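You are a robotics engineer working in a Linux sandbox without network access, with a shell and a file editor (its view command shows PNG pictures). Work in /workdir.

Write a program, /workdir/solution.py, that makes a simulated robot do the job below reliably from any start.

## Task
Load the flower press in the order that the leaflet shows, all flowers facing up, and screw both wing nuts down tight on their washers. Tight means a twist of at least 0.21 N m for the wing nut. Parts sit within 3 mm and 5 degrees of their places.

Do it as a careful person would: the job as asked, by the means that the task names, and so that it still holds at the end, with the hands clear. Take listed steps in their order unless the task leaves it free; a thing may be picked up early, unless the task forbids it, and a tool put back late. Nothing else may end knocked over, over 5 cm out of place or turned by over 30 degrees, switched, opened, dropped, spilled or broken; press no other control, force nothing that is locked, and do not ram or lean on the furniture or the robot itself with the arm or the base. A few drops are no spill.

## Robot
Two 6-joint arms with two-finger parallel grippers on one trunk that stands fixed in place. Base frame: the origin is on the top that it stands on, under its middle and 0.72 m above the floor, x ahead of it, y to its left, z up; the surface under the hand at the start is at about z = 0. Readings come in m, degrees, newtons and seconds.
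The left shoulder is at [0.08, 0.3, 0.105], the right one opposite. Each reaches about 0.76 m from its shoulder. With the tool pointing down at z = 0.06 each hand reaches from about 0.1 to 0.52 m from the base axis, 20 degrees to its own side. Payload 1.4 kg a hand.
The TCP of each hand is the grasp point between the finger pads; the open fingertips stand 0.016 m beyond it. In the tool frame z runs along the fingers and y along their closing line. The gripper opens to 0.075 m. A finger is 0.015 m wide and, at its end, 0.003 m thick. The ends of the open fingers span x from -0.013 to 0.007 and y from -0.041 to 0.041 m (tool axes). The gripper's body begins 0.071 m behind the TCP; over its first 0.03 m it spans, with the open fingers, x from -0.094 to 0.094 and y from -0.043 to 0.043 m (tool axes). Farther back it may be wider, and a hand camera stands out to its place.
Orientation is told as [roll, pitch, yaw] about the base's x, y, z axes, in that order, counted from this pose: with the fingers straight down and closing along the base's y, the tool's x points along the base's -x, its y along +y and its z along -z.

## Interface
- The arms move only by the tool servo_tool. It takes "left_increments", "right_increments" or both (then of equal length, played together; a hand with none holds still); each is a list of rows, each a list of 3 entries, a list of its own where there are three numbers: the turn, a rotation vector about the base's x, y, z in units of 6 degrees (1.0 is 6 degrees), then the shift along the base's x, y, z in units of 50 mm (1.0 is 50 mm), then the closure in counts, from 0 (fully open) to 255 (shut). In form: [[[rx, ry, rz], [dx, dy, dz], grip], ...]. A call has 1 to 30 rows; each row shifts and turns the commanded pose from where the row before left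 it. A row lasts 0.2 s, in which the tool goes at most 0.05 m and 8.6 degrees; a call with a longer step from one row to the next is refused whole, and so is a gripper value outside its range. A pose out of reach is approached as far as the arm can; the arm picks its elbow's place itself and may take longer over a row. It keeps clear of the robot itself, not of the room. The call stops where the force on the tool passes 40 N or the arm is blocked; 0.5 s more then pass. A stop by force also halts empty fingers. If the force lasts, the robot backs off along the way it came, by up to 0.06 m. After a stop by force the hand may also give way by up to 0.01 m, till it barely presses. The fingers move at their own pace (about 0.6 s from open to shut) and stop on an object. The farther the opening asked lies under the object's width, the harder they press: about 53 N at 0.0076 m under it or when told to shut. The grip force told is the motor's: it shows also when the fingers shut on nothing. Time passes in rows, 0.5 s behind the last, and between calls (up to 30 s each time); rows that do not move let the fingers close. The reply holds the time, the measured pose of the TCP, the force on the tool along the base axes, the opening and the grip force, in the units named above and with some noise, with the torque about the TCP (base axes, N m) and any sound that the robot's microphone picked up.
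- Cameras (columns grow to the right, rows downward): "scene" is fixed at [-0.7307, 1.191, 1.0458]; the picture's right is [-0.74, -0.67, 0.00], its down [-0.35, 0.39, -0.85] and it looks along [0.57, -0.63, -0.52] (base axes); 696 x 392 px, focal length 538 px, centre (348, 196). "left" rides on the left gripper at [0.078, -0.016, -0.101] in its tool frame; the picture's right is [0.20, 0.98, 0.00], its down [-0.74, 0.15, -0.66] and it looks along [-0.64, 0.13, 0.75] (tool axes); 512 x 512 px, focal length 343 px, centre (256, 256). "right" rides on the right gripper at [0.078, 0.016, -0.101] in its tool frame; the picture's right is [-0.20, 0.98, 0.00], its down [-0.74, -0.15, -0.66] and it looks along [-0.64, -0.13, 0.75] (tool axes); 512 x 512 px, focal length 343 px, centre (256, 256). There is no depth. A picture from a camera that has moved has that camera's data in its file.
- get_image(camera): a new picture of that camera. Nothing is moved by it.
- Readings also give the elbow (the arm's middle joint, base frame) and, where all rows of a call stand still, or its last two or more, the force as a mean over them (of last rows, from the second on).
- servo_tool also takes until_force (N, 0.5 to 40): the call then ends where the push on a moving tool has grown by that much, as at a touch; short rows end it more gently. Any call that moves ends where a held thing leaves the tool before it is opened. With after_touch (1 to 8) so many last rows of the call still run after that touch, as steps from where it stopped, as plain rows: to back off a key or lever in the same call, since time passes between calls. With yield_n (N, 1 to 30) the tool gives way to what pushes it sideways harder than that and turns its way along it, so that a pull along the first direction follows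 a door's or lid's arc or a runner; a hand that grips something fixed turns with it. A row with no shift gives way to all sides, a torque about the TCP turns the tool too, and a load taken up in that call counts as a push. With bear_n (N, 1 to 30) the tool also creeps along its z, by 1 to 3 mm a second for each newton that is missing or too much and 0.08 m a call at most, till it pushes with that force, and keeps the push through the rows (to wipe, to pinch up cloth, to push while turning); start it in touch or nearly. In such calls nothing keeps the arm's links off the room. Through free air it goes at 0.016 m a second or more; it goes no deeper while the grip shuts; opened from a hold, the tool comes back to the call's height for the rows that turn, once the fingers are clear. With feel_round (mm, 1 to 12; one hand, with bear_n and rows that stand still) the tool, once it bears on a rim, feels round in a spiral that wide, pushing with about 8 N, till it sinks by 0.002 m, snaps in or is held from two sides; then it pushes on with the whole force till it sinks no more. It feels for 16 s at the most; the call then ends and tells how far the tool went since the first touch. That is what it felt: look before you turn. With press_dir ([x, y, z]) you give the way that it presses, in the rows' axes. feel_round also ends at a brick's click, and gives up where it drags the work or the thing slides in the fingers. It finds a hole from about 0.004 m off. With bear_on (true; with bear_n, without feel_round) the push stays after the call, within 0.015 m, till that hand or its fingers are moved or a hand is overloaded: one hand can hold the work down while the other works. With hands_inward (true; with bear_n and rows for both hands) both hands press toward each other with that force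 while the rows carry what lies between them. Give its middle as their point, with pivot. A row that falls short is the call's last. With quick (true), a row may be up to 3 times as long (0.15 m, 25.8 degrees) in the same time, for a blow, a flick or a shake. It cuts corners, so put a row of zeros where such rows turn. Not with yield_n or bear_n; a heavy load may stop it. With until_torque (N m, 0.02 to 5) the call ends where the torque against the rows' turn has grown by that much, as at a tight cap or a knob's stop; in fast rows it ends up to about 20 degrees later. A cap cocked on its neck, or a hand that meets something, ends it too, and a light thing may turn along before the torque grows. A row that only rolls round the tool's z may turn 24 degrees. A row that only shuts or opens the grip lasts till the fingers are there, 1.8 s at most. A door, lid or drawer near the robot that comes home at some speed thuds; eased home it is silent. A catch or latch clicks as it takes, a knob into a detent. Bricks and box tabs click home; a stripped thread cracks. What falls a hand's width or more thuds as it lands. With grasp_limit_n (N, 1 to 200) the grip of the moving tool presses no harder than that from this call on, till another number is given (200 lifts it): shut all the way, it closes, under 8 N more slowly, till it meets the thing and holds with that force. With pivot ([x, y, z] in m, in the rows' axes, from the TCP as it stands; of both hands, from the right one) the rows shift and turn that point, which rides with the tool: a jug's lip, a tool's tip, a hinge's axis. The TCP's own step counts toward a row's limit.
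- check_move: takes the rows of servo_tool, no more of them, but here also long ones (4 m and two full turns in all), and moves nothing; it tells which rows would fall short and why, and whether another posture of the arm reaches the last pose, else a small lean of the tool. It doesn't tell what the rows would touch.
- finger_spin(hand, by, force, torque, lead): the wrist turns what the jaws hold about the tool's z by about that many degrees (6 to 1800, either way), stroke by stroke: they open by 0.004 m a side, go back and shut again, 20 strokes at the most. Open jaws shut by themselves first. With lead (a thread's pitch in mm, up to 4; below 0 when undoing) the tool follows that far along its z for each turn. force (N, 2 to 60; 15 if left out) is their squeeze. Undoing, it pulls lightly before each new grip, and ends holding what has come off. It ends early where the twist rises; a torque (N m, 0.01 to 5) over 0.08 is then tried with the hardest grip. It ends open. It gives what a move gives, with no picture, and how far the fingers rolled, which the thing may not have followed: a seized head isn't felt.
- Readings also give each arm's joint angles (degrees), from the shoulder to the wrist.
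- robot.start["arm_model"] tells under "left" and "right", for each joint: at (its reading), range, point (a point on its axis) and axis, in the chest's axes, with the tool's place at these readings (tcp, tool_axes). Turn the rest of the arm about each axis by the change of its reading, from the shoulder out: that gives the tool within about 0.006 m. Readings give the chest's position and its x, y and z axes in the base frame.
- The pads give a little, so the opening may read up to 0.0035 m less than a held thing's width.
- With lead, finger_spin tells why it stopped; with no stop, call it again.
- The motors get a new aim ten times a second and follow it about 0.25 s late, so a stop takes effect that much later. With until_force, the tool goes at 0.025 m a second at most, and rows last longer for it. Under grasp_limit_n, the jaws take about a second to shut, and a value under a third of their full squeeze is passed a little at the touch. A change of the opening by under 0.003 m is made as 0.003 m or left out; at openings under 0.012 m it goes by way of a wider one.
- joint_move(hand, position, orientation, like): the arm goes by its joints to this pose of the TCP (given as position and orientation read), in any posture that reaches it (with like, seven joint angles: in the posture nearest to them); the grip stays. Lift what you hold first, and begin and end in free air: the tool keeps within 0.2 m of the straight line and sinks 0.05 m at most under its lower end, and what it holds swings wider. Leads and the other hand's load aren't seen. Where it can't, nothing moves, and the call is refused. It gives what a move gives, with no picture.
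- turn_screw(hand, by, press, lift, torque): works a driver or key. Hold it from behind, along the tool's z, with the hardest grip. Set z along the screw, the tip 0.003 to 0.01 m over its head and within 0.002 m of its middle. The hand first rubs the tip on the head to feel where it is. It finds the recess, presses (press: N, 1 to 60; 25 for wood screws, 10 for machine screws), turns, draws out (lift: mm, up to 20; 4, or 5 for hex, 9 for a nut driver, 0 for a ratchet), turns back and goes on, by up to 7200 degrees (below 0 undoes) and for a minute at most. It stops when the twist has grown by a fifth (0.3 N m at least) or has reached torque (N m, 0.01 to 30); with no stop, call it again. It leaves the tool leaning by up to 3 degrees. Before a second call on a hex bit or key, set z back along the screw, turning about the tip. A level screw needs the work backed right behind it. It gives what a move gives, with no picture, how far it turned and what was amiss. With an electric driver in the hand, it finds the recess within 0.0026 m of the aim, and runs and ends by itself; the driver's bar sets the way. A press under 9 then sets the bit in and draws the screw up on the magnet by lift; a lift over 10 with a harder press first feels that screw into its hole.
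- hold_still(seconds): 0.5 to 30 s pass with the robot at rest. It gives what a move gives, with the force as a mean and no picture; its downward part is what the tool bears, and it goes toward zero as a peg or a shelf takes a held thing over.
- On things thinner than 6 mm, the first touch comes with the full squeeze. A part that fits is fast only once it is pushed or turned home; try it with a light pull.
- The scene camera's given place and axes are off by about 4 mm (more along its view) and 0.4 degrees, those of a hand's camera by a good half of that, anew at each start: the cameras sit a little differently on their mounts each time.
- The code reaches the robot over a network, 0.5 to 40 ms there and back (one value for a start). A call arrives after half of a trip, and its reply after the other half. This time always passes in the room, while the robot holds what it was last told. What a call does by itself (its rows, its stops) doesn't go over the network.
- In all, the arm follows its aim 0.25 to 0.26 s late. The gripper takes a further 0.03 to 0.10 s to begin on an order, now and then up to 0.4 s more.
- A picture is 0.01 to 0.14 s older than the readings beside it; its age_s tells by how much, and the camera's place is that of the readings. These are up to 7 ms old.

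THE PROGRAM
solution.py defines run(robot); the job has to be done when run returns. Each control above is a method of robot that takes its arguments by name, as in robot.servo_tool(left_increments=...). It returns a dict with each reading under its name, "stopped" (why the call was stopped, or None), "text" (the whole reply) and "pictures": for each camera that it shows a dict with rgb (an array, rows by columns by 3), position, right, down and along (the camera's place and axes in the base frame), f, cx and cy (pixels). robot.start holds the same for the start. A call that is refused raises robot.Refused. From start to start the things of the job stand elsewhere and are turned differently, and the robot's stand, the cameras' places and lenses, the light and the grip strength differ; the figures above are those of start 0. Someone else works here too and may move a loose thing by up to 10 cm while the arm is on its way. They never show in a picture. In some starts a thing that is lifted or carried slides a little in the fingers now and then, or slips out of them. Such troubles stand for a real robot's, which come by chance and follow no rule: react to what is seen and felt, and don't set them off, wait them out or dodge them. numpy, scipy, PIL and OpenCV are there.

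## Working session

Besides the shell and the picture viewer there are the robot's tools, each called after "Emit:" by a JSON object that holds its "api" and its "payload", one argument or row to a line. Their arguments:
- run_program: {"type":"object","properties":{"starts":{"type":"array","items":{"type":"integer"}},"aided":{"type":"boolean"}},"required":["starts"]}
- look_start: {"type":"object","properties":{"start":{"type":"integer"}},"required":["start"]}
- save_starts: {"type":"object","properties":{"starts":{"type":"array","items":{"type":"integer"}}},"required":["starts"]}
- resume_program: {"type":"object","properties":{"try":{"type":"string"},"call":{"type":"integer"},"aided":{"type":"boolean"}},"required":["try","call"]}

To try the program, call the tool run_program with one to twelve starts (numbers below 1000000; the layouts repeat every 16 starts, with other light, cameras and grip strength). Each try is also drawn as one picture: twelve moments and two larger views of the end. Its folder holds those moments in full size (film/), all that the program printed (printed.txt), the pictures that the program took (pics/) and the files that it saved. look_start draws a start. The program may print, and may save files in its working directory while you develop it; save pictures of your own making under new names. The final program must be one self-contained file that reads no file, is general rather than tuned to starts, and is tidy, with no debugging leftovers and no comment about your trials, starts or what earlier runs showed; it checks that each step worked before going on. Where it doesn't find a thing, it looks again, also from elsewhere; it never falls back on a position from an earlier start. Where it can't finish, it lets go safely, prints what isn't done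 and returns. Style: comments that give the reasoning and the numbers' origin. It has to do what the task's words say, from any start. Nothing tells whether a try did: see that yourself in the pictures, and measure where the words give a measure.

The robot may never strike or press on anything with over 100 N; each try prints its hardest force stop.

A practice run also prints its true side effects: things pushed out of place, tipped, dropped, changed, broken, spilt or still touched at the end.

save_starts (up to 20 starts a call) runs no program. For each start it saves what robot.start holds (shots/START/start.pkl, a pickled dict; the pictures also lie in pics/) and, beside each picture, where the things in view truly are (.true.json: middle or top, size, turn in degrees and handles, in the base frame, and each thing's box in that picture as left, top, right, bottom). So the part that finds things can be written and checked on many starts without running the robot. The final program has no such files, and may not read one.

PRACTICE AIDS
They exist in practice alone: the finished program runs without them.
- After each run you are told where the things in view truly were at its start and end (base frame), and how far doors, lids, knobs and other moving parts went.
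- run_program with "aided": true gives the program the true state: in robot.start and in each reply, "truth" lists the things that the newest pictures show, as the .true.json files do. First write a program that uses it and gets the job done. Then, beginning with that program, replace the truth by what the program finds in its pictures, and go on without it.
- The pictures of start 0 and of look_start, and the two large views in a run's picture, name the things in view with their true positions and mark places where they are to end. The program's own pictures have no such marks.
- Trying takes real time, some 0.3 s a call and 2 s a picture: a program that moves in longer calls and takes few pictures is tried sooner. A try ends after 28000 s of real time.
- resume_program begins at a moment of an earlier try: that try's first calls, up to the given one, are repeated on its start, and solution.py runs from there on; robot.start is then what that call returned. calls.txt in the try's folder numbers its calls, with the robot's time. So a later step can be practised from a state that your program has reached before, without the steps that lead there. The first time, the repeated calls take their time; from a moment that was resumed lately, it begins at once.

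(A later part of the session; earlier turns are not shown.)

```bash
cd /workdir/dev; cat p7_press.py
```

```text
# ---------------------------------------------------------------------------
# The job
# ---------------------------------------------------------------------------

TRIES = 6                        # of each step
# From where the leaflet is read: x, y, z, yaw and pitch for the left arm, mirrored for the right.
READING = ((0.02, 0.20, 0.39, -30, 62), (0.00, 0.20, 0.39, -45, 62), (-0.03, 0.20, 0.35, -15, 70),
           (-0.03, 0.15, 0.35, -35, 70))

# The job asks for 0.21 N m. The twist is felt to about 0.05 N m, and the fingers stay on the wings up to 0.45.
TIGHT = 0.33
SQUEEZE_PER_TWIST = 40           # N per N m: the wings pry the fingers apart, which tells the twist a second time
FORK = 0.015                     # the fingers' opening beside the hub, which is 13.8 mm across
FORK_LAG = 31                    # degrees that they then turn before their edges meet the wings
STROKE = 195                     # degrees: half a turn of the nut, and a run-up
PITCH = 1 * MM                   # of the thread
LOADED_TOP = 0.050               # of the lid on the whole stack


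class Job(Workplace):
    def persist(self, what, step, done):
        """Repeats a step until a look shows that it has worked."""
        for _ in range(TRIES):
            try:
                step()
            except Trouble as trouble:
                self.recover(trouble)
            if done():
                self.stray = None
                debug('DONE', what, self.main.reply['time_s'])
                return
        raise Trouble(f"{what} has failed {TRIES} times")

    def survey(self):
        for arm in (self.helper, self.main):
            for view in self.calibrate(arm):
                self.note(view, "pad", [RAIL_TOP + 3 * MM])
        view = self.press_view()
        base = Fit(SHEET, shift(0, 0, BASE_TOP) @ self.press, [view], (0, 0, 1, 2 * MM, 2 * MM, 0), (8, 6, 4, 2.5))
        self.press = shift(0, 0, -BASE_TOP) @ base.pose
        self.measure_press(view)

    def read_order(self):
        """The layers as the leaflet shows them, from the bottom up."""
        for arm in (self.main, self.helper):
            self.use(arm).rise()
            arm.swing(0)
            order = None
            for x, y, z, yaw, pitch in READING:
                goal = tool_pose((x, y * arm.side, z), yaw * arm.side, pitch)
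                if order is None and arm.room(goal) > JOINT_MARGIN:
                    arm.move(goal)
                    order = read_leaflet(arm.look())
            arm.swing(0)
            if order:
                return order
        raise Trouble("the leaflet can't be read")

    # -- strips and washers --------------------------------------------------

    def enter_bolts(self, seat, depth):
        """Brings the held part, which is to end at seat, onto the bolts until their tips are depth into it."""
        arm, part = self.main, self.main.load
        holes = carry(seat, part.holes)

        def at(height):
            return shift(0, 0, BOLT_TOP + height - holes[0, 2]) @ seat @ inverse(part.in_hand)

        def entered():
            now = carry(self.track(arm), part.holes)
            debug('entered', (now - holes)[:, :2].ravel() * 1e3, (now[:, 2] - BOLT_TOP) * 1e3)
            return np.abs(now - holes)[:, :2].max(), now[:, 2].max() < BOLT_TOP - depth / 2

        arm.travel(at(8 * MM))
        for _ in range(6):
            self.track(arm)
            arm.settle(at(2 * MM), carry(part.in_hand, part.holes), 0.6 * MM, 1.2 * MM)
            arm.move(at(-depth), 0.02)
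            aside, deep = entered()
            if aside < 1.5 * MM and not deep:
                arm.move(at(-depth - MM), 0.02)
                aside, deep = entered()
            if aside < 3 * MM and deep:
                return
            arm.move(at(6 * MM), 0.03)
        raise Trouble(f"the {part.name} does not go onto the bolts")

    def slide_down(self, seat):
        """Lowers the held part along the bolts until the fingertips all but touch the stack, and lets go."""
        arm, part = self.main, self.main.load
        goal = seat @ inverse(part.in_hand)
        lowest = carry(goal, np.vstack(finger_shape(part.width, [(0, 2)]).pieces))[:, 2].min()
        gap, start = max(self.top - lowest, 0) + MM, arm.pose[2, 3] - goal[2, 3]
        # In one long move the hand would stray sideways by 2 mm, more than the holes' clearance.
        for height in np.linspace(start, gap, max(int((start - gap) / 0.012), 0) + 2)[1:]:
            arm.move(shift(0, 0, height) @ goal, 0.05)
        self.release(arm)

    def lies_on_stack(self, strip, seat, view):
        """Whether a picture shows a strip's face and outline at seat, with both bolts standing out of it."""
        fit = Fit(strip.shape, seat, [view], [0.1, 0.1, 1, MM, MM, 0.2 * MM], (4, 2.5, 1.5))
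        bolts = [self.fit_bolts(view, seat[2, 3], [side]).support for side in (-1, 1)]
        debug('placed', strip.name, sp(inverse(seat) @ fit.pose), round(fit.support, 2), print_on(view, fit.pose)[0], np.array(bolts))
        return fit.support > 0.36 and min(bolts) > 0.25 and print_on(view, fit.pose)[0] == strip.name

    def add_layer(self, name):
        model, let_go = Strip(name), False

        def seat():
            return shift(0, 0, self.top + model.thickness) @ self.press

        def step():
            nonlocal let_go
            let_go, strip = False, self.find(name)
            self.take(strip)
            if strip.in_hand[1, 1] < 0:   # it could only be taken the other way round
                strip.in_hand = strip.in_hand @ turn(EZ, 180)
            self.enter_bolts(seat(), 4.5 * MM)
            self.slide_down(seat())
            let_go = True

        def done():
            # One that has slipped out may have fallen onto the bolts. One that was let go there gets more looks.
            for aside in (0, 0.04, -0.04)[:3 if let_go else 1]:
                view = self.press_view(aside)
                if self.lies_on_stack(model, seat(), view):
                    self.top += model.thickness
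                    self.measure_press(view)
                    return True
            if let_go:
                self.stray, self.hint = name, np.zeros(3)
            return False

        self.hint = np.zeros(3)
        self.persist(f"laying the {name}", step, done)
        self.left[name] -= 1

    def add_washer(self, side):
        model = Washer()

        def step():
            washer = self.find("washer")
            self.take(washer)
            held = tool_pose(np.zeros(3), -90 * self.main.side) @ washer.in_hand
            seat = shift(self.bolt(side)[:2], self.top + washer.thickness) @ turn(EZ, heading(held[:3, 0]))
            self.enter_bolts(seat, 3.5 * MM)
            self.slide_down(seat)

        def done():
            view, seat = self.press_view(), shift(self.bolt(side)[:2], self.top + model.thickness)
            fit = Fit(Shape(WASHER.pieces), seat, [view], [1, 1, 0, MM, MM, MM])
            debug('washer', sp(inverse(seat) @ fit.pose), round(fit.support, 2))
            self.measure_press(view)
            model.pose = fit.pose
            return fit.support > 0.45 and apart(seat, fit.pose) < 4 * MM

        self.turn_to(side)
        self.hint = self.bolt(side) - 0.1 * EX
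        self.persist("putting a washer on", step, done)
        self.fitted.append(model)
        self.left["washer"] -= 1

    # -- wing nuts -----------------------------------------------------------

    def study(self, nut):
        """One picture leaves it open which way a nut lies, so it is looked at from two sides, and a third if need be."""
        spot, views, relief = carry(nut.pose, HUB_HEIGHT * EZ), [], self.relief(loose=False)
        best = None
        while len(views) < 3 and (best is None or best.support < 0.5):
            view = self.look_at(spot, views, CARRY_HEIGHT)
            if view is None:
                break
            views.append(view)
            if len(views) > 1:
                found = [other for view in views for other in find_nuts(view, relief, spot[2], views, spot)
                         if not self.on_press(other)]
                again = nut.refit(views, nut.ROUGH)
                if again.support > 0.45:
                    found.append(Nut().seen(again, view))
                best = max(found, key=lambda other: other.support, default=best)
                debug('study', len(views), [(round(o.tilt), round(float(o.support), 2)) for o in found], sp((best or nut).pose)[3:], round((best or nut).wings))
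        if best is None:
            self.mistaken.append(shift(spot))
            raise Lost(nut, "does not show where it was believed to be")
        nut.pose, nut.support, nut.sure = best.pose, best.support, True
        if nut.tilt < 20:
            nut.pose = shift(nut.pose[:3, 3]) @ turn(EZ, nut.wings)
        resting = nut.resting(nut.pose, relief)
        debug('studied', round(nut.tilt), round(np.degrees(nut.pose[2, 0])), (resting - nut.pose)[2, 3] * 1e3)
        if apart(resting, nut.pose) < 2 * MM:
            nut.pose = resting

    def stand_up(self, arm, nut, side):
        """Has an arm set a lying nut down on the lid, where the main arm reaches it, on the rim of its seat
        and as nearly upright as the hand can hold it there. Returns whether it found a way to."""
        def tipped(spot, tilt, yaw):
            rim = HUB_RADIUS * abs(np.sin(np.radians(tilt)))
            return shift(spot[:2], self.top + rim + 0.5 * MM) @ turn(EZ, yaw) @ turn(EX, tilt)

        nut.grip = self.choose(arm, nut, nut.useful_grips(nut.pose))
        if nut.grip is None:
            return False
        relief = self.relief(without=nut)
        in_hand = inverse(nut.grip.tool(relief)) @ nut.pose
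        spots = [self.bolt(share * side) for share in (0.45, 0, -0.45)]
        spots = spots[:1] + [spot for spot in spots[1:] if self.main.distance(spot) < UPRIGHT_REACH - 0.02]
        # Where a nut was lost from sight, it may still stand.
        spots = [spot for spot in spots if not self.doubted(shift(spot))] or spots
        way = min((1, -1), key=lambda way: (tipped(spots[0], 30 * way, 0) @ inverse(in_hand))[2, 2])
        yaws = sorted(range(-180, 180, 15), key=lambda yaw: abs(wrap(yaw - nut.wings)))
        places = [tipped(spot, tilt * way, yaw) for tilt in range(15, 41, 5) for spot in spots for yaw in yaws]
        place = self.first_place(arm, nut, in_hand, places, relief)
        if place is None:
            return False
        debug('upright at', round(angle_between(place[:3, 2], EZ)), round(tool_yaw(place @ inverse(in_hand))), place[:2, 3] * 1e3)
        self.pick(arm, nut.grip)
        self.lay(arm, self.first_place(arm, nut, nut.in_hand, [place] + places, relief, place))
        nut.pose = shift(nut.pose[:2, 3], self.top) @ turn(EZ, nut.wings)
        return True

    def bring_nut_nearer(self, nut):
        """Has either arm move a nut to a place from which the main arm can take it by the wings,
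        even if it falls 8 mm and 12 degrees off."""
        def suits(place):
            middle, tilt = carry(place, HUB_HEIGHT * EZ), 0 if nut.tilt < 20 else Nut.TILTS[0]
            wings = heading(np.cross(EZ, place[:3, 2]) if tilt else place[:3, 0])
            poses = (nut.resting(shift(middle) @ turn(EZ, wings + 12 * by) @ shift(0, 8 * MM * off, 0)
                                 @ turn(EX, tilt) @ shift(0, 0, -HUB_HEIGHT), relief)
                     for by, off in ((0, 0), (-1, -1), (1, 1), (-1, 1), (1, -1)))
            return all(self.suits_main(nut.useful_grips(pose), pose, relief) for pose in poses)

        relief = self.relief(without=nut, top=LOADED_TOP)
        if not any(self.move_part(arm, nut, suits) for arm in self.nearest(nut.pose[:3, 3])):
            self.mistaken.append(nut.pose)
            raise Lost(nut, "lies where neither hand gets at it")

    def make_room(self):
        """The stack would hem in a nut that lies close beside the press, so such a one is moved beforehand."""
        self.hint = -0.1 * EX
        self.search("wing nut", 2)
        self.loose = [part for part in self.loose if part.sure]
        for nut in self.known("wing nut"):
            try:
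                if (np.abs(carry(inverse(self.press), nut.pose[:3, 3])[:2]) < [0.15, 0.075]).all():
                    self.study(nut)
                    if not any(self.choose(arm, nut, nut.useful_grips(nut.pose), LOADED_TOP, [4 * MM])
                               for arm in self.nearest(nut.pose[:3, 3])):
                        self.bring_nut_nearer(nut)
            except Trouble as trouble:
                self.recover(trouble)
        self.stray, self.mistaken = None, []

    def take_nut(self, side):
        """Ends with a nut upright between the fingers. The nuts lie on their sides, and the hand can't
        lean far enough to take one like that and screw it on, so it is first stood up on the lid."""
        for _ in range(5):
            nut = self.find("wing nut")
            self.study(nut)
            if nut.tilt < 20:
                grip = self.choose(self.main, nut, nut.useful_grips(nut.pose))
                if grip:
                    self.pick(self.main, grip)
                    return nut
            elif any(self.stand_up(arm, nut, side) for arm in self.nearest(nut.pose[:3, 3])):
                continue
            self.bring_nut_nearer(nut)
        raise Trouble("the wing nut does not come to stand upright")

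    def fork(self, side, height, yaw):
        """The hand over a nut whose seat is at height, with the fingers' edges equally far from the bolt."""
        return tool_pose([*self.bolt(side)[:2], height + 3.5 * MM + TIP], yaw) @ shift(3 * MM, 0, 0)

    def stroke_start(self, side):
        """The yaw from which the wrist can make a whole stroke, with the camera on the robot's side."""
        def possible(start):
            return all(self.main.room(self.fork(side, height, start - back)) > JOINT_MARGIN + 2
                       for back in (0, STROKE / 2, STROKE + 12) for height in (BOLT_TOP + 0.01, self.top))

        start = next(filter(possible, sorted(range(0, 210, 3), key=lambda start: abs(start - STROKE / 2))), None)
        if start is None:
            raise Trouble("the wrist has too little room at the bolt")
        return start

    def stroke(self, poses, start, degrees, **options):
        """Turns clockwise through poses(yaw), 7.4 degrees a row after a gentle first one."""
        turns = np.linspace(min(3.5, degrees / 3), degrees, max(int(np.ceil((degrees - 3.5) / 7.4)) + 1, 3))
        return self.main.follow([poses(start - turned) for turned in [*turns, degrees]], **options)

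    def seen_on_bolt(self, side, nut, stands):
        """Whether the nut shows squarely on the bolt from these poses of the hand. With its axis known, one
        picture tells its height. Two also tell the axis, which shifts as the base turns in its cradle."""
        def fit(heights, yaws, offsets):
            guesses = [shift(self.bolt(side)[:2] + off[:2], height) @ turn(EZ, yaw)
                       for off in offsets for height in heights for yaw in yaws]
            return best_fit(NUT, guesses, views, (0, 0, 8, play, play, MM), (6, 4, 2.5, 1.5), 0.5)

        views, play, middle, fits = [], 1.5 * MM if len(stands) > 1 else 0.2 * MM, np.zeros((1, 3)), []
        self.main.aim_opening(MAX_OPENING)
        for stand in stands:
            self.main.travel(stand)
            views.append(self.main.look())
        if nut.pose is not None:
            yaws = nut.wings + np.array([0, -8, 8])
            fits.append(fit(nut.pose[2, 3] + np.array([0, -MM, MM]), yaws, middle))
            if fits[0].support < 0.4 and len(views) > 1:
                fits.append(fit([nut.pose[2, 3]], yaws, np.vstack([ring(radius * MM, 0, count=8) for radius in (2.5, 5)])))
        if max((fit.support for fit in fits), default=0) < 0.4:
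            fits.append(fit(np.linspace(self.top + WASHER_THICKNESS, BOLT_TOP, 4), range(0, 180, 12), middle))
        best = max(fits, key=lambda fit: fit.support)
        # A bare bolt has up to 0.26 of support and no brass. A nut has 0.3 and a quarter at least, in deep shadow.
        brass = max(Brass(view, best.pose[2, 3] + HUB_HEIGHT).share(best.pose) for view in views)
        along, across, _ = carry(inverse(self.press), best.pose[:3, 3]) - side * HOLE_SPAN * EX
        debug('on bolt', round(best.pose[2, 3] * 1e3, 1), round(heading(best.pose[:3, 0])), [round(float(f.support), 2) for f in fits], 'expected', nut.pose is not None and (round(nut.pose[2, 3] * 1e3, 1), round(nut.wings)), round(brass, 2), np.array([along, across]) * 1e3)
        if best.support < (0.25 if brass > 0.12 else 0.4):
            return False
        # The pictures tell a place to about a millimetre, so near the one that was expected they count by half.
        lower = 0 if nut.pose is None else best.pose[2, 3] - nut.pose[2, 3]
        nut.pose = shift(0, 0, -lower / 2 * (abs(lower) < 2.5 * MM)) @ best.pose
        share = 0.5 if np.hypot(along, across) < 1.5 * MM else 1
        self.press = (self.press @ shift(share * along, share * across / 2, 0)
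                      @ turn(EZ, np.degrees(side * share * across / (2 * HOLE_SPAN))))
        return True

    def start_thread(self, side, start):
        """Sets an upright nut on a bolt's tip and gives it half a turn under a light push."""
        def at(height, yaw=start):
            wings = heading((tool_pose(np.zeros(3), yaw) @ nut.in_hand)[:3, 0])
            return shift(self.bolt(side)[:2], BOLT_TOP + height) @ turn(EZ, wings) @ inverse(nut.in_hand)

        arm, nut = self.main, self.take_nut(side)
        # Brass shows poorly against the lid's wood, so its place in the hand is measured over the mat.
        arm.travel(tool_pose((0, 0.16 * arm.side, CARRY_HEIGHT), start - 90))
        self.track(arm)
        arm.travel(at(0.012) @ shift(-0.012, 0, 0))   # a little aside, so that it does not hide the bolt
        self.measure_press(arm.look(), [side])
        arm.move(at(6 * MM), 0.05)
        miss = arm.settle(at(1.5 * MM), carry(nut.in_hand, nut.holes), 0.5 * MM, MM)
        # It sinks 1.5 mm onto the tapered tip. The arm is soft: aiming 4 mm lower pushes with about 10 N.
        for height in (-1.5 * MM, -4 * MM):
            arm.move(at(height), 0.02)
        debug('on tip', round(miss, 1), (carry(arm.pose @ nut.in_hand, np.zeros(3)) - self.bolt(side)) * 1e3, arm.force)
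        self.stroke(lambda yaw: at(-5.5 * MM, yaw), start, 180)
        debug('turned', (carry(arm.pose @ nut.in_hand, np.zeros(3)) - self.bolt(side)) * 1e3, arm.force, arm.torque)
        arm.move(arm.pose, 0.02)
        nut.pose, arm.load = arm.pose @ nut.in_hand, None
        arm.set_opening(MAX_OPENING)
        return nut

    def twist(self):
        """What the wrist's motors feel about the upright, in N m, friction included."""
        self.main.send([self.main.aim] * 2)
        return self.main.torque[2]

    def tighten(self, side, nut, yaw, end, felt):
        """Goes on with a stroke in small steps until the twist is TIGHT or the hold gives. Returns its last yaw."""
        def poses(yaw):
            return self.fork(side, self.top + WASHER_THICKNESS, yaw)

        arm, peak, sink = self.main, 0, 0
        while True:
            by_wrist = np.mean(felt[-2:]) - np.median(nut.free_twists or [0.11])
            twist, off = (by_wrist + arm.squeeze / SQUEEZE_PER_TWIST) / 2, (arm.pose - poses(yaw))[:3, 3]
            debug('  twist', round(yaw), round(by_wrist, 2), arm.squeeze, arm.opening, off * 1e3)
            # Off the bolt's axis both readings mislead. A hand that climbs, or a twist that falls, is about to slip.
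            if twist > 0.15 and (np.linalg.norm(off[:2]) > 3 * MM or off[2] > 2.5 * MM) or twist < peak - 0.08:
                return yaw
            nut.tight = twist > TIGHT
            if nut.tight or yaw < end - 8 or arm.opening > FORK + 4.5 * MM:
                return yaw
            # A finger's slanted back rides up on its wing, so the hand aims lower by as much.
            peak, sink = max(peak, twist), np.clip(sink + off[2] / 2, 0, 3 * MM)
            self.stroke(lambda yaw: shift(0, 0, -sink) @ poses(yaw), yaw, 4)
            felt, yaw = felt + [self.twist()], yaw - 4

    def fork_stroke(self, side, nut, start):
        """Gripping the wing tips, the fingers slip at 0.3 N m. So they straddle the hub like a fork and
        push the wings round with their edges, for half a turn or until the nut is tight."""
        def poses(yaw):
            return self.fork(side, max(nut.pose[2, 3] - PITCH / 4, self.top + WASHER_THICKNESS), yaw)

        def first_yaw():
            # Closing 15 degrees short of the wings, the fingers can't press on a nut that is already tight.
            return min(start, start + 8 - (start + 8 - (nut.wings - FORK_LAG + 15)) % 180)

        arm, end = self.main, start - STROKE
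        opposite = max((start, end), key=lambda yaw: abs(yaw - first_yaw()))
        if not self.seen_on_bolt(side, nut, [poses(opposite), poses(first_yaw())]) and not nut.threaded:
            raise Lost(nut, "is not on its bolt")
        if abs(wrap(first_yaw() - tool_yaw(arm.pose))) > 20:
            return
        yaw = first = first_yaw()
        arm.settle(poses(first), [[0, side * 0.01, TIP] for side in (-1, 1)], level=0.9 * MM, tries=4)
        blocked = arm.set_opening(FORK, grasp_limit_n=HARDEST)
        debug('forked', arm.opening, arm.squeeze, blocked)
        if not blocked and arm.opening < FORK + 3 * MM and arm.squeeze < 8:
            stopped = self.stroke(poses, first, first - end, until_torque=0.15)
            felt, yaw = [self.twist()], first + wrap(tool_yaw(arm.pose) - first + 100) - 100
            debug('stroke', round(first), round(yaw), stopped, arm.torque, arm.squeeze, arm.opening, arm.force)
            if stopped or arm.squeeze > 0.08 * SQUEEZE_PER_TWIST:
                yaw = self.tighten(side, nut, yaw, end, felt)
            else:
                nut.free_twists += felt
        turned = max(wrap(nut.wings - FORK_LAG - first + 15, 180) - 15 + first - yaw, 0)
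        nut.pose = nut.pose @ shift(0, 0, -PITCH * turned / 360) @ turn(EZ, -turned)
        arm.set_opening(MAX_OPENING)

    def screw_down(self, side, nut, start):
        """It has 5 mm of thread to go: ten strokes, and two or three to tighten."""
        for _ in range(20):
            self.fork_stroke(side, nut, start)
            if nut.tight and nut.pose[2, 3] > self.top + WASHER_THICKNESS + 3 * MM:
                nut.tight = False
                raise Trouble("the wing nut sticks before it is down on its washer")
            if nut.tight:
                return
        raise Trouble("the wing nut does not come tight")

    def add_nut(self, side):
        def step():
            nonlocal nut
            self.use(self.main)
            if not nut.threaded and not self.seen_on_bolt(side, nut, [self.fork(side, BOLT_TOP + 0.01, start)]):
                nut = self.start_thread(side, start)
            self.screw_down(side, nut, start)

        self.turn_to(side)
        nut, start = Nut(), self.stroke_start(side)
        debug('start', self.main.hand, start)
        self.hint = self.bolt(side) * 0.5 - 0.11 * EX
        self.persist("screwing a wing nut on", step, lambda: nut.tight)
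        self.fitted.append(nut)
        self.left["wing nut"] -= 1
        return nut

    def prove_nut(self, side, nut):
        """Tries a nut once more with a fresh hold. Drawing the second one down may have eased the first."""
        self.turn_to(side)
        self.use(self.main)
        nut.tight = False
        self.persist("tightening a wing nut again", lambda: self.screw_down(side, nut, self.stroke_start(side)),
                     lambda: nut.tight)

    def work(self):
        self.survey()
        order = self.read_order()
        self.make_room()
        checkpoint(self, 'read')
        for name in order:
            self.add_layer(name)
        checkpoint(self, 'lid')
        for side in (-1, 1):
            self.add_washer(side)
        checkpoint(self, 'washers')
        self.nuts()

    def nuts(self):
        first = self.add_nut(1)
        checkpoint(self, 'nut')
        self.prove_nut(-1, self.add_nut(-1))
        self.prove_nut(1, first)

    def withdraw(self):
        """Leaves both hands empty, raised and away from the press."""
        for arm in sorted(self.arms, key=lambda arm: arm is not self.active):
            for step in (self.put_down, self.open_hand, self.park):
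                try:
                    step(arm)
                except Trouble as trouble:
                    print(f"While the {arm.hand} arm withdrew, {trouble}.")

    def put_down(self, arm):
        """With no free place for a held part, it is lowered to just above what lies under it."""
        if arm.load:
            arm.move(arm.load.resting(arm.pose @ arm.load.in_hand, self.relief(), 2 * MM) @ inverse(arm.load.in_hand), 0.05)

    @staticmethod
    def open_hand(arm):
        arm.load = None
        arm.set_opening(MAX_OPENING)


def run(robot):
    job = None
    try:
        job = Job(robot)
        job.work()
        print("The press is loaded as the leaflet shows, and both wing nuts are tight.")
    except Trouble as trouble:
        print(f"Not finished: {trouble}.")
        if job:
            print("Still to be fitted:", ", ".join(f"{count} x {name}" for name, count in job.left.items() if count))
    if job:
        job.withdraw()
```

```bash
cd /workdir/dev; cat p4_arm.py
```

```text
# ---------------------------------------------------------------------------
# The arms
# ---------------------------------------------------------------------------

class Trouble(Exception):
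    """A step has failed in a way that its own retries could not put right."""


class OutOfReach(Trouble):
    """An arm's joints, or the robot's own body, bar a move."""


class Lost(Trouble):
    """A part is not where it was believed to be, in the hand or on the table."""

    def __init__(self, part, what):
        super().__init__(f"the {part.name} {what}")
        self.part = part


MAX_OPENING = 0.075
JOINT_MARGIN = 3.0               # degrees
CARRY_HEIGHT = 0.095             # of the TCP: a held part then clears the bolts by 20 mm
HOVER = 0.020                    # the last look before a grip is taken from this far above it
CLEAR_OF_MAST = 0.18             # from this x on, in the base frame, the hand may stand at any yaw
UPRIGHT_REACH = 0.38             # farther from the shoulder, the wrist can't keep the hand upright
FOLDED_REACH = 0.15              # nearer to it, the hand's camera may meet the upper arm
BODY_ROW = 385                   # from this row on, a hand's camera sees the gripper's body
TURNING = [0, 1, 3, 4, 5, 6]     # the third of the seven listed joints is a dummy
# How far each joint usually stays behind its aim through friction, in degrees.
STICTION = np.radians([0.06, 0.18, 0.16, 0.42, 0.46, 0.58])
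WRIST = np.arange(6) > 2
# The left hand camera in its tool's frame, as the pictures tell it; the right one is its mirror image.
LEFT_CAMERA = frame(np.array([[0.2028, -0.7385, -0.6430], [0.9792, 0.1530, 0.1332], [0.0, -0.6566, 0.7542]]),
                    [0.0782, -0.0162, -0.1010])

# What stands between the motors' readings and the true pose: usual value and spread of each figure.
OFFSET, PLAY, SAG, MOUNT, FOOT = (slice(6 * k, 6 * k + 6) for k in range(5))
FAULT_MEAN = np.r_[np.zeros(6),                                        # the joints' zeros
                   np.radians([-0.12, -0.04, 0, -0.04, -0.05, -0.08]),  # slack in the gears
                   np.radians([0, 1.6, 0, 5.5, 6.5, 0]),                # sag, per metre of lever
                   np.zeros(6),                                        # the camera on its mount
                   np.radians([0, -0.9, 0]), 0, 0, 0]                  # the arm's foot against the mat
FAULT_SPREAD = np.r_[np.radians([2.0, 2.0, 2.5, 3.0, 3.0, 4.0]), np.radians([0.04] * 6),
                     np.radians([0.01, 1.5, 2.0, 2.0, 2.0, 2.0]), np.radians([0.25] * 3), [0.05 * MM] * 3,
                     np.radians([0.5, 0.5, 2.0]), 0.025, 0.025, 0.006]
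UNEXPLAINED = np.r_[np.radians([0.12] * 3), [0.4 * MM] * 3]   # what these figures leave over


class Kinematics:
    """One arm's joints as the robot describes them, in the base frame."""

    def __init__(self, model, chest):
        self.rest = np.radians(np.array(model["at"])[TURNING])
        self.limits = np.radians(np.array(model["range"])[TURNING])
        self.limits[2, 0] = np.radians(32)   # with the elbow straighter than this, the hand wobbles
        self.points = carry(chest, np.array(model["point"])[TURNING])
        self.axes = unit(np.array(model["axis"])[TURNING] @ chest[:3, :3].T)
        self.tool = chest @ frame(Rotation.from_matrix(np.array(model["tool_axes"]).T).as_matrix(), model["tcp"])

    @staticmethod
    def chain(points, axes, angles):
        """Turns each joint by its angle. Returns the last link's motion and the moved joints."""
        motion, new_points, new_axes = np.eye(4), [], []
        for point, axis, angle in zip(points, axes, angles):
            new_points.append(motion[:3, :3] @ point + motion[:3, 3])
            new_axes.append(motion[:3, :3] @ axis)
            rot = rotation(axis * angle)
            motion = motion @ frame(rot, point - rot @ point)
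        return motion, np.array(new_points), np.array(new_axes)

    def forward(self, joints):
        motion, points, axes = self.chain(self.points, self.axes, joints - self.rest)
        return motion @ self.tool, points, axes

    @staticmethod
    def jacobian(points, axes, pivot):
        return np.c_[axes, np.cross(axes, pivot - points)].T

    def solve(self, goal, seed):
        """The joint angles for a pose, in the posture of seed, and whether they reach it."""
        joints = seed.copy()
        scale = np.r_[[0.2] * 3, 1, 1, 1]
        for _ in range(60):
            tool, points, axes = self.forward(joints)
            miss = twist_between(tool, goal) * scale
            if np.linalg.norm(miss) < 0.05 * MM:
                break
            jac = self.jacobian(points, axes, tool[:3, 3]) * scale[:, None]
            step = np.linalg.solve(jac.T @ jac + 1e-5 * np.eye(6), jac.T @ miss)
            joints += step / max(1.0, np.abs(step).max() / 0.35)
        joints[5] = wrap(joints[5], 2 * np.pi)
        return joints, np.linalg.norm(miss) < MM

    def slack(self, joints):
        """Degrees to the nearest joint limit."""
        return np.degrees(np.minimum(joints - self.limits[:, 0], self.limits[:, 1] - joints).min())


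class Arm:
    """One arm, driven in true poses in the mat's frame. Every picture of the grid is a measurement
    of where the hand really is; from these it keeps learning how the readings err."""

    def __init__(self, robot, hand, mat):
        self.robot, self.hand = robot, hand
        self.side = 1 if hand == "left" else -1
        self.to_mat = inverse(mat)
        start = robot.start
        self.kin = Kinematics(start["arm_model"][hand],
                              frame(np.array(start["chest axes"]).T, start["chest position"]))
        mirror = np.diag([1.0, self.side, 1.0, 1.0])
        self.mount = mirror @ LEFT_CAMERA @ np.diag([self.side, 1.0, 1.0, 1.0])
        self.faults = FAULT_MEAN.copy()
        self.fixes = []              # the measurements so far
        self.last_fix = None         # (told pose, what the model left unexplained there)
        self.seen_mount = self.mount # the mount as the fingertips in the pictures show it
        self.tip_views = []
        self.grip = 0
        self.load = None             # the part in the hand
        self.barred = []             # the poses at which it has run into something
        self.play = np.zeros(6)      # on which side of its slack each joint lies, -1 to 1
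        self.told = None
        self.take(start)
        self.aim = self.told         # the commanded pose

    # -- readings ------------------------------------------------------------

    def take(self, reply):
        self.reply = reply
        told = frame(Rotation.from_euler("xyz", reply[self.hand + "_orientation"], degrees=True).as_matrix()
                     @ FINGERS_DOWN, reply[self.hand + "_position"])
        joints = np.radians(np.array(reply[self.hand + "_joint angles"])[TURNING])
        if self.told is not None:
            moved = joints - self.joints
            if np.abs(moved).max() < np.radians(3):   # the pose is told more finely than the angles
                moved = np.linalg.solve(self.jacobian(), twist_between(self.told, told))
            self.play = np.clip(self.play + moved / np.radians(0.15), -1, 1)
        self.told, self.joints = told, joints
        self.opening = reply[self.hand + "_gripper_width"]
        self.squeeze = reply[self.hand + "_finger_force"]
        self.force = self.to_mat[:3, :3] @ reply[self.hand + "_force"]
        self.torque = self.to_mat[:3, :3] @ reply[self.hand + "_wrist_torque"]
        return reply

    def distance(self, spot):
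        """From the shoulder's upright axis."""
        return np.linalg.norm((carry(self.to_mat, self.kin.points[0]) - spot)[:2])

    def jacobian(self):
        return self.kin.jacobian(*self.kin.forward(self.joints)[1:], self.told[:3, 3])

    # -- from readings to true poses -----------------------------------------

    def posture(self, joints, play):
        """The joints' places and axes, and the levers on which the arm's weight acts at them."""
        tool, points, axes = self.kin.forward(joints)
        hand = (points[5] + tool[:3, 3]) / 2
        weights_at = np.array([hand, 0.3 * points[2] + 0.35 * (points[3] + hand), (points[3] + hand) / 2,
                               hand, hand, hand])
        return points, axes, (np.cross(weights_at - points, -EZ) * axes).sum(1), play

    def distortion(self, posture):
        """The motion that takes a told pose to the true one, and the true joints."""
        points, axes, levers, play = posture
        errors = self.faults[OFFSET] + self.faults[PLAY] * play + self.faults[SAG] * levers
        motion, points, axes = self.kin.chain(points, axes, errors)
        foot = self.to_mat @ twisted(self.faults[FOOT], self.kin.points[0])
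        return foot @ motion, carry(foot, points), axes @ foot[:3, :3].T

    @property
    def base(self):
        """The robot's base frame. In the start's posture a hand's reading is true to 2 mm or so,
        while the scene camera has placed the mat only to a centimetre."""
        told = self.kin.forward(self.kin.rest)[0]
        true = self.distortion(self.posture(self.kin.rest, np.zeros(6)))[0] @ told
        return shift((true - self.to_mat @ told)[:2, 3], 0) @ self.to_mat

    @property
    def camera(self):
        """The camera's true pose in the tool's frame."""
        return twisted(self.faults[MOUNT], TIP * EZ) @ self.seen_mount

    def refit(self):
        """Gauss-Newton on all measurements, the newer ones counting more."""
        for _ in range(4 if len(self.fixes) < 4 else 1):
            normal = np.diag(FAULT_SPREAD ** -2.0)
            slope = normal @ (FAULT_MEAN - self.faults)
            for age, (told, posture, seen, information) in enumerate(reversed(self.fixes[-60:])):
                motion, points, axes = self.distortion(posture)
                camera = motion @ told @ self.camera
                joints = self.kin.jacobian(points, axes, camera[:3, 3])
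                foot = twist_moved(camera[:3, 3] - points[0]) @ np.kron(np.eye(2), self.to_mat[:3, :3])
                tool = motion @ told
                mount = twist_moved(camera[:3, 3] - carry(tool, TIP * EZ)) @ np.kron(np.eye(2), tool[:3, :3])
                jac = np.hstack([joints, joints * posture[3], joints * posture[2], mount, foot])
                miss = twist_between(camera, seen)
                weight = information / (1 + age / 15)
                if len(self.fixes) > 4:
                    weight = weight / (1 + miss @ information @ miss / 40)
                normal += jac.T @ weight @ jac
                slope += jac.T @ weight @ miss
            self.faults = self.faults + np.linalg.solve(normal, slope)

    def find_fingertips(self, picture):
        """The camera sits up to 5 mm off its told place. The open fingertips in its pictures show
        where; several pictures are used, since a dark background can hide a dark finger."""
        view = View(picture)
        view.pose = self.mount
        self.tip_views.append(view)
        steps = np.arange(-5, 5.1, 2.5) * MM   # close enough for one of them to catch both fingers
        guesses = [shift(self.mount[:3, :3] @ [x, y, z]) for x in steps for y in steps for z in (-3.5 * MM, 3.5 * MM)]
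        fit = best_fit(finger_shape(self.opening, [(0, 2)]), guesses, self.tip_views,
                       [0, 0, 0.3] + [5 * MM] * 3, (8, 5, 3, 2, 1.5, 1.5),
                       ignore=lambda points, *_: points[:, 2] < points[:, 2].max() - 8 * MM)
        debug('tips', sp(fit.pose), round(fit.support, 2))
        self.seen_mount = inverse(fit.pose) @ self.mount

    def correction(self, told):
        """Close to where the last picture was taken, what the model left over there still applies."""
        if self.last_fix is None:
            return np.eye(4)
        there, leftover, pivot = self.last_fix
        away = twist_between(there, told)
        share = np.exp(-np.sum(away[3:] ** 2) / 0.08 ** 2 - np.sum(away[:3] ** 2) / np.radians(50) ** 2)
        return twisted(leftover * share, pivot)

    @property
    def pose(self):
        """The tool's true pose now."""
        return self.correction(self.told) @ self.distortion(self.posture(self.joints, self.play))[0] @ self.told

    def told_for(self, goal, seed=None):
        """The reading at which the tool truly is at goal, its joint angles, and if it is in reach."""
        told = self.told @ inverse(self.pose) @ goal
        joints = seed = self.joints if seed is None else seed
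        for _ in range(3):
            joints, reached = self.kin.solve(told, joints)
            play = np.clip(self.play + (joints - seed) / np.radians(0.15), -1, 1)
            told = inverse(self.correction(told) @ self.distortion(self.posture(joints, play))[0]) @ goal
        return told, joints, reached

    def room(self, goal):
        """Degrees to the nearest joint limit at goal; negative if it is out of reach."""
        _, joints, reached = self.told_for(goal)
        return self.kin.slack(joints) if reached else -90.0

    def look(self, afresh=False):
        """A new picture, with its true pose if enough of the grid shows in it. With afresh, the pose
        is found without trusting the model, which needs the kit as it is laid out at first."""
        picture = self.robot.get_image(camera=self.hand)["pictures"][self.hand]
        if len(self.tip_views) < 5 and self.opening > MAX_OPENING - MM:
            self.find_fingertips(picture)
        view = View(picture)
        told = view.told @ inverse(self.mount)
        posture = self.posture(self.joints, self.play)
        view.tool = self.correction(told) @ self.distortion(posture)[0] @ told
        view.pose = view.tool @ self.camera
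        view.clear &= ~grown(finger_shape(self.opening).mask(view, view.tool), 3)
        view.clear[BODY_ROW:] = False
        grid = GridLines(view)
        if afresh:
            found = grid.search(view.pose)
            found = found and grid.right_square(found[0])
        else:
            found = grid.fit(view.pose) or len(grid.pixels) > 800 and grid.search(view.pose)
        if found:
            seen, information = found
            view.surprise = twist_between(view.pose, seen)
            self.fixes.append((told, posture, seen,
                               np.linalg.inv(np.linalg.inv(information) + np.diag(UNEXPLAINED ** 2))))
            self.refit()
            expected = self.distortion(posture)[0] @ told @ self.camera
            # Where little of the grid shows, the model has its say in the directions that it leaves open.
            prior = np.diag((2 * UNEXPLAINED) ** -2.0)
            leftover = np.linalg.solve(information + prior, information @ twist_between(expected, seen))
            self.last_fix = (told, leftover, expected[:3, 3])
            view.pose = twisted(leftover, expected[:3, 3]) @ expected
            view.tool = view.pose @ inverse(self.camera)
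        return view

    # -- motion --------------------------------------------------------------

    def row(self, before, aim):
        step = twist_between(before, aim)
        return [(np.degrees(step[:3]) / 6).tolist(), (step[3:] / 0.05).tolist(), self.grip]

    def play_rows(self, aims, **options):
        rows = [self.row(*pair) for pair in zip([self.aim] + aims, aims)]
        try:
            reply = self.take(self.robot.servo_tool(**{self.hand + "_increments": rows}, **options))
        except self.robot.Refused as refusal:
            raise Trouble(f"a move of the {self.hand} arm was refused: {refusal}") from refusal
        short = "out of reach" in reply["text"]
        self.aim = self.told if reply["stopped"] or short else aims[-1]
        if short and apart(self.told, aims[-1]) > 0.02:
            raise OutOfReach(f"the {self.hand} arm cannot follow its path")
        return reply["stopped"]

    @property
    def holds(self):
        return self.squeeze > 1.0 and self.opening > 3 * MM

    def send(self, aims, **options):
        """Plays a list of aims (told poses) as rows. Returns why it stopped early, or None."""
        steps = [(before, aim, twist_between(before, aim)) for before, aim in zip([self.aim] + aims, aims)]
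        aims = [between(before, aim, share) for before, aim, step in steps for share in np.linspace(0, 1, 2 + int(
            max(np.linalg.norm(step[:3]) / np.radians(8.5), np.linalg.norm(step[3:]) / 0.049)))[1:]]
        for first in range(0, len(aims), 30):
            stopped = self.play_rows(aims[first:first + 30], **options)
            if self.load and (stopped or not self.holds):
                self.play_rows([self.aim] * 4)   # empty fingers go on closing
                if not self.holds:
                    part, self.load = self.load, None
                    part.pose = self.pose @ part.in_hand
                    raise Lost(part, f"has slipped out of the {self.hand} hand")
            if stopped:
                return stopped
        return None

    def line_to(self, aim, joints, pace):
        """Aims along a straight line, easing in and out, with the wrist turning the way its range allows."""
        start, by_joints = self.aim, np.degrees((joints - self.joints)[[0, 5]] @ self.kin.axes[[0, 5], 2])
        yaw = by_joints + wrap(tool_yaw(aim) - tool_yaw(start) - by_joints)
        lean = rotation_vector((turn(EZ, yaw) @ start)[:3, :3].T @ aim[:3, :3])
        way = aim[:3, 3] - start[:3, 3]
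        span = max(np.linalg.norm(way) / min(pace * 0.2, 0.045), (abs(yaw) + np.degrees(np.linalg.norm(lean))) / 8)
        count = int(np.ceil(span - 1e-6))
        shares = np.r_[0.5, np.ones(count - 1), 0.5] if count > 1 else np.ones(1)
        return [shift(way * share) @ turn(EZ, yaw * share, start[:3, 3]) @ start @ frame(rotation(lean * share))
                for share in np.cumsum(shares) / shares.sum()]

    def move(self, goal, pace=0.2, rest=1, **options):
        """Straight to a true pose at pace m/s."""
        told, joints, reached = self.told_for(goal)
        if not reached or self.kin.slack(joints) < 0:
            raise OutOfReach(f"the {self.hand} hand does not reach {np.round(goal[:3, 3], 3)}")
        return self.steer(told, joints, pace, rest, **options)

    def steer(self, told, joints, pace, rest, **options):
        """Straight to a told pose. Each joint is aimed past its goal by what friction will keep it
        behind, which brings the hand within a millimetre or two."""
        jac = self.kin.jacobian(*self.kin.forward(joints)[1:], told[:3, 3])
        wanted = joints - self.joints
        if np.abs(wanted).max() < np.radians(3):
            wanted = np.linalg.solve(jac, twist_between(self.told, told))
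        # A wrist joint that sticks can't make a very small step: the first three joints make up for it.
        idle = WRIST & (np.abs(wanted) < STICTION / 2)
        change = np.where(idle, -wanted, 0)
        change[:3] = -np.linalg.solve(jac[3:, :3], jac[3:] @ change)
        behind = np.clip(np.linalg.solve(self.jacobian(), twist_between(self.told, self.aim)), -0.01, 0.01)
        kept = np.where(WRIST, 0.5 * idle, 0.55 ** len(self.line_to(told, joints, pace)))
        lead = np.clip((wanted + change) * np.where(WRIST, 2, 0.35), -STICTION, STICTION) + kept * behind
        aim = twisted(jac @ (change + lead), told[:3, 3]) @ told
        stopped = self.send(self.line_to(aim, joints, pace) + [aim] * rest, **options)
        if stopped and not options:
            self.barred.append(self.pose)
            raise Trouble(f"the {self.hand} arm was stopped: {stopped}")
        if not stopped:
            # The robot's record of its aim drifts from ours, by some hundredths of a millimetre a call.
            self.aim = twisted(-np.clip(twist_between(self.told, told) / 4, -UNEXPLAINED, UNEXPLAINED), aim[:3, 3]) @ aim
        return stopped

    def settle(self, goal, points=TIP * EZ, level=0.5 * MM, height=0.8 * MM, tries=12):
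        """Every move scatters by about 0.7 mm, so try again until the given points of the tool are
        within level of their goal sideways and within height of it vertically."""
        for attempt in range(tries + 1):
            off = np.atleast_2d(carry(self.pose, points) - carry(goal, points))
            miss = max(np.linalg.norm(off[:, :2], axis=1).max() / level, np.abs(off[:, 2]).max() / height)
            if miss < 1 + 0.05 * attempt or attempt == tries:
                return miss
            self.move(goal, 0.05)

    def follow(self, goals, **options):
        """Through a chain of true poses, one to a row, with leads as in move."""
        aims, before, lead = [], self.joints, np.zeros(6)
        for goal in goals:
            told, joints, _ = self.told_for(goal, before)
            lead = np.clip(lead + 2 * (joints - before), -STICTION, STICTION)
            jac = self.kin.jacobian(*self.kin.forward(joints)[1:], told[:3, 3])
            aims.append(twisted(jac @ lead, told[:3, 3]) @ told)
            before = joints
        return self.send(aims, **options)

    def over(self, pose):
        """The pose from which the hand goes down to a pose: at carrying height and about upright, clear
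        of the robot's mast, and nearer to the shoulder if the wrist can't stay upright so far out."""
        pitch = np.clip(np.degrees(np.arctan2(-pose[2, 0], -pose[2, 2])), -10, 30)
        lean, height = tool_pose(np.zeros(3), tool_yaw(pose), pitch), max(CARRY_HEIGHT, pose[2, 3])
        if self.load:
            height = max(height, BOLT_TOP + 0.016 - self.load.corners(lean @ self.load.in_hand)[:, 2].min())
        spot = carry(inverse(self.to_mat), pose[:3, 3])
        spot[0] = max(spot[0], CLEAR_OF_MAST)
        out = (spot - self.kin.points[0]) * [1, 1, 0]
        poses = [shift(carry(self.to_mat, spot - back * unit(out))[:2], height) @ lean
                 for back in np.arange(0, max(np.linalg.norm(out) - 0.3, MM), 0.03)]
        return next((over for over in poses if self.room(over) > JOINT_MARGIN), poses[0])

    def way_up(self, pose):
        """The poses by which the hand leaves a pose: first straight up, if it is to go sideways or right itself."""
        over = self.over(pose)
        aside = apart(shift(0, 0, over[2, 3] - pose[2, 3]) @ pose, over) > 0.012
        return [shift(0, 0, HOVER) @ pose] * bool(aside and pose[2, 3] < CARRY_HEIGHT - HOVER) + [over]

    def rise(self, tries=5):
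        way = self.way_up(self.pose)
        try:
            for pose in way if apart(self.pose, way[-1]) > 8 * MM else ():
                self.move(pose, 0.1, rest=0)
        except OutOfReach:
            if not tries:
                raise
            debug('EASING')
            # Stretched or folded too far for the straight way, it first eases toward the middle of its reach.
            out = (self.told[:3, 3] - self.kin.points[0]) * [1, 1, 0]
            self.send([shift(0.01 * unit(out * (0.25 - np.linalg.norm(out))) + 5 * MM * EZ) @ self.told] * 2)
            self.rise(tries - 1)

    def travel(self, goal):
        """Up, across and down to goal."""
        if apart(shift(0, 0, goal[2, 3] - self.pose[2, 3]) @ self.pose, goal) > 0.012:
            self.rise()
            over = self.over(goal)
            if apart(over, goal) > 8 * MM:
                self.move(over, rest=0)
        self.move(goal, 0.1 if goal[2, 3] < CARRY_HEIGHT - 5 * MM else 0.2)

    def swing(self, degrees):
        """To the posture that it had at the start, swung outward about the shoulder."""
        joints = self.kin.rest + np.radians(degrees * self.side * np.sign(self.kin.axes[0, 2])) * np.eye(6)[0]
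        told = self.kin.forward(joints)[0]
        if apart(self.told, told) > 0.01:
            self.steer(told, joints, 0.2, 0)

    def follows(self, poses):
        """Whether the robot itself finds the way through these poses clear of its own body."""
        aims = [self.aim] + [self.told_for(pose)[0] for pose in self.way_up(self.pose) + poses]
        rows = [self.row(*pair) for pair in zip(aims, aims[1:])]
        return "fall short" not in self.robot.check_move(**{self.hand + "_increments": rows})["text"]

    def aim_opening(self, opening):
        """Sets the opening that the fingers go to during the next rows."""
        self.grip = int(round(np.clip(255 * (1 - opening / MAX_OPENING), 0, 255)))

    def set_opening(self, opening, **options):
        self.aim_opening(opening)
        return self.send([self.aim], **options)
```

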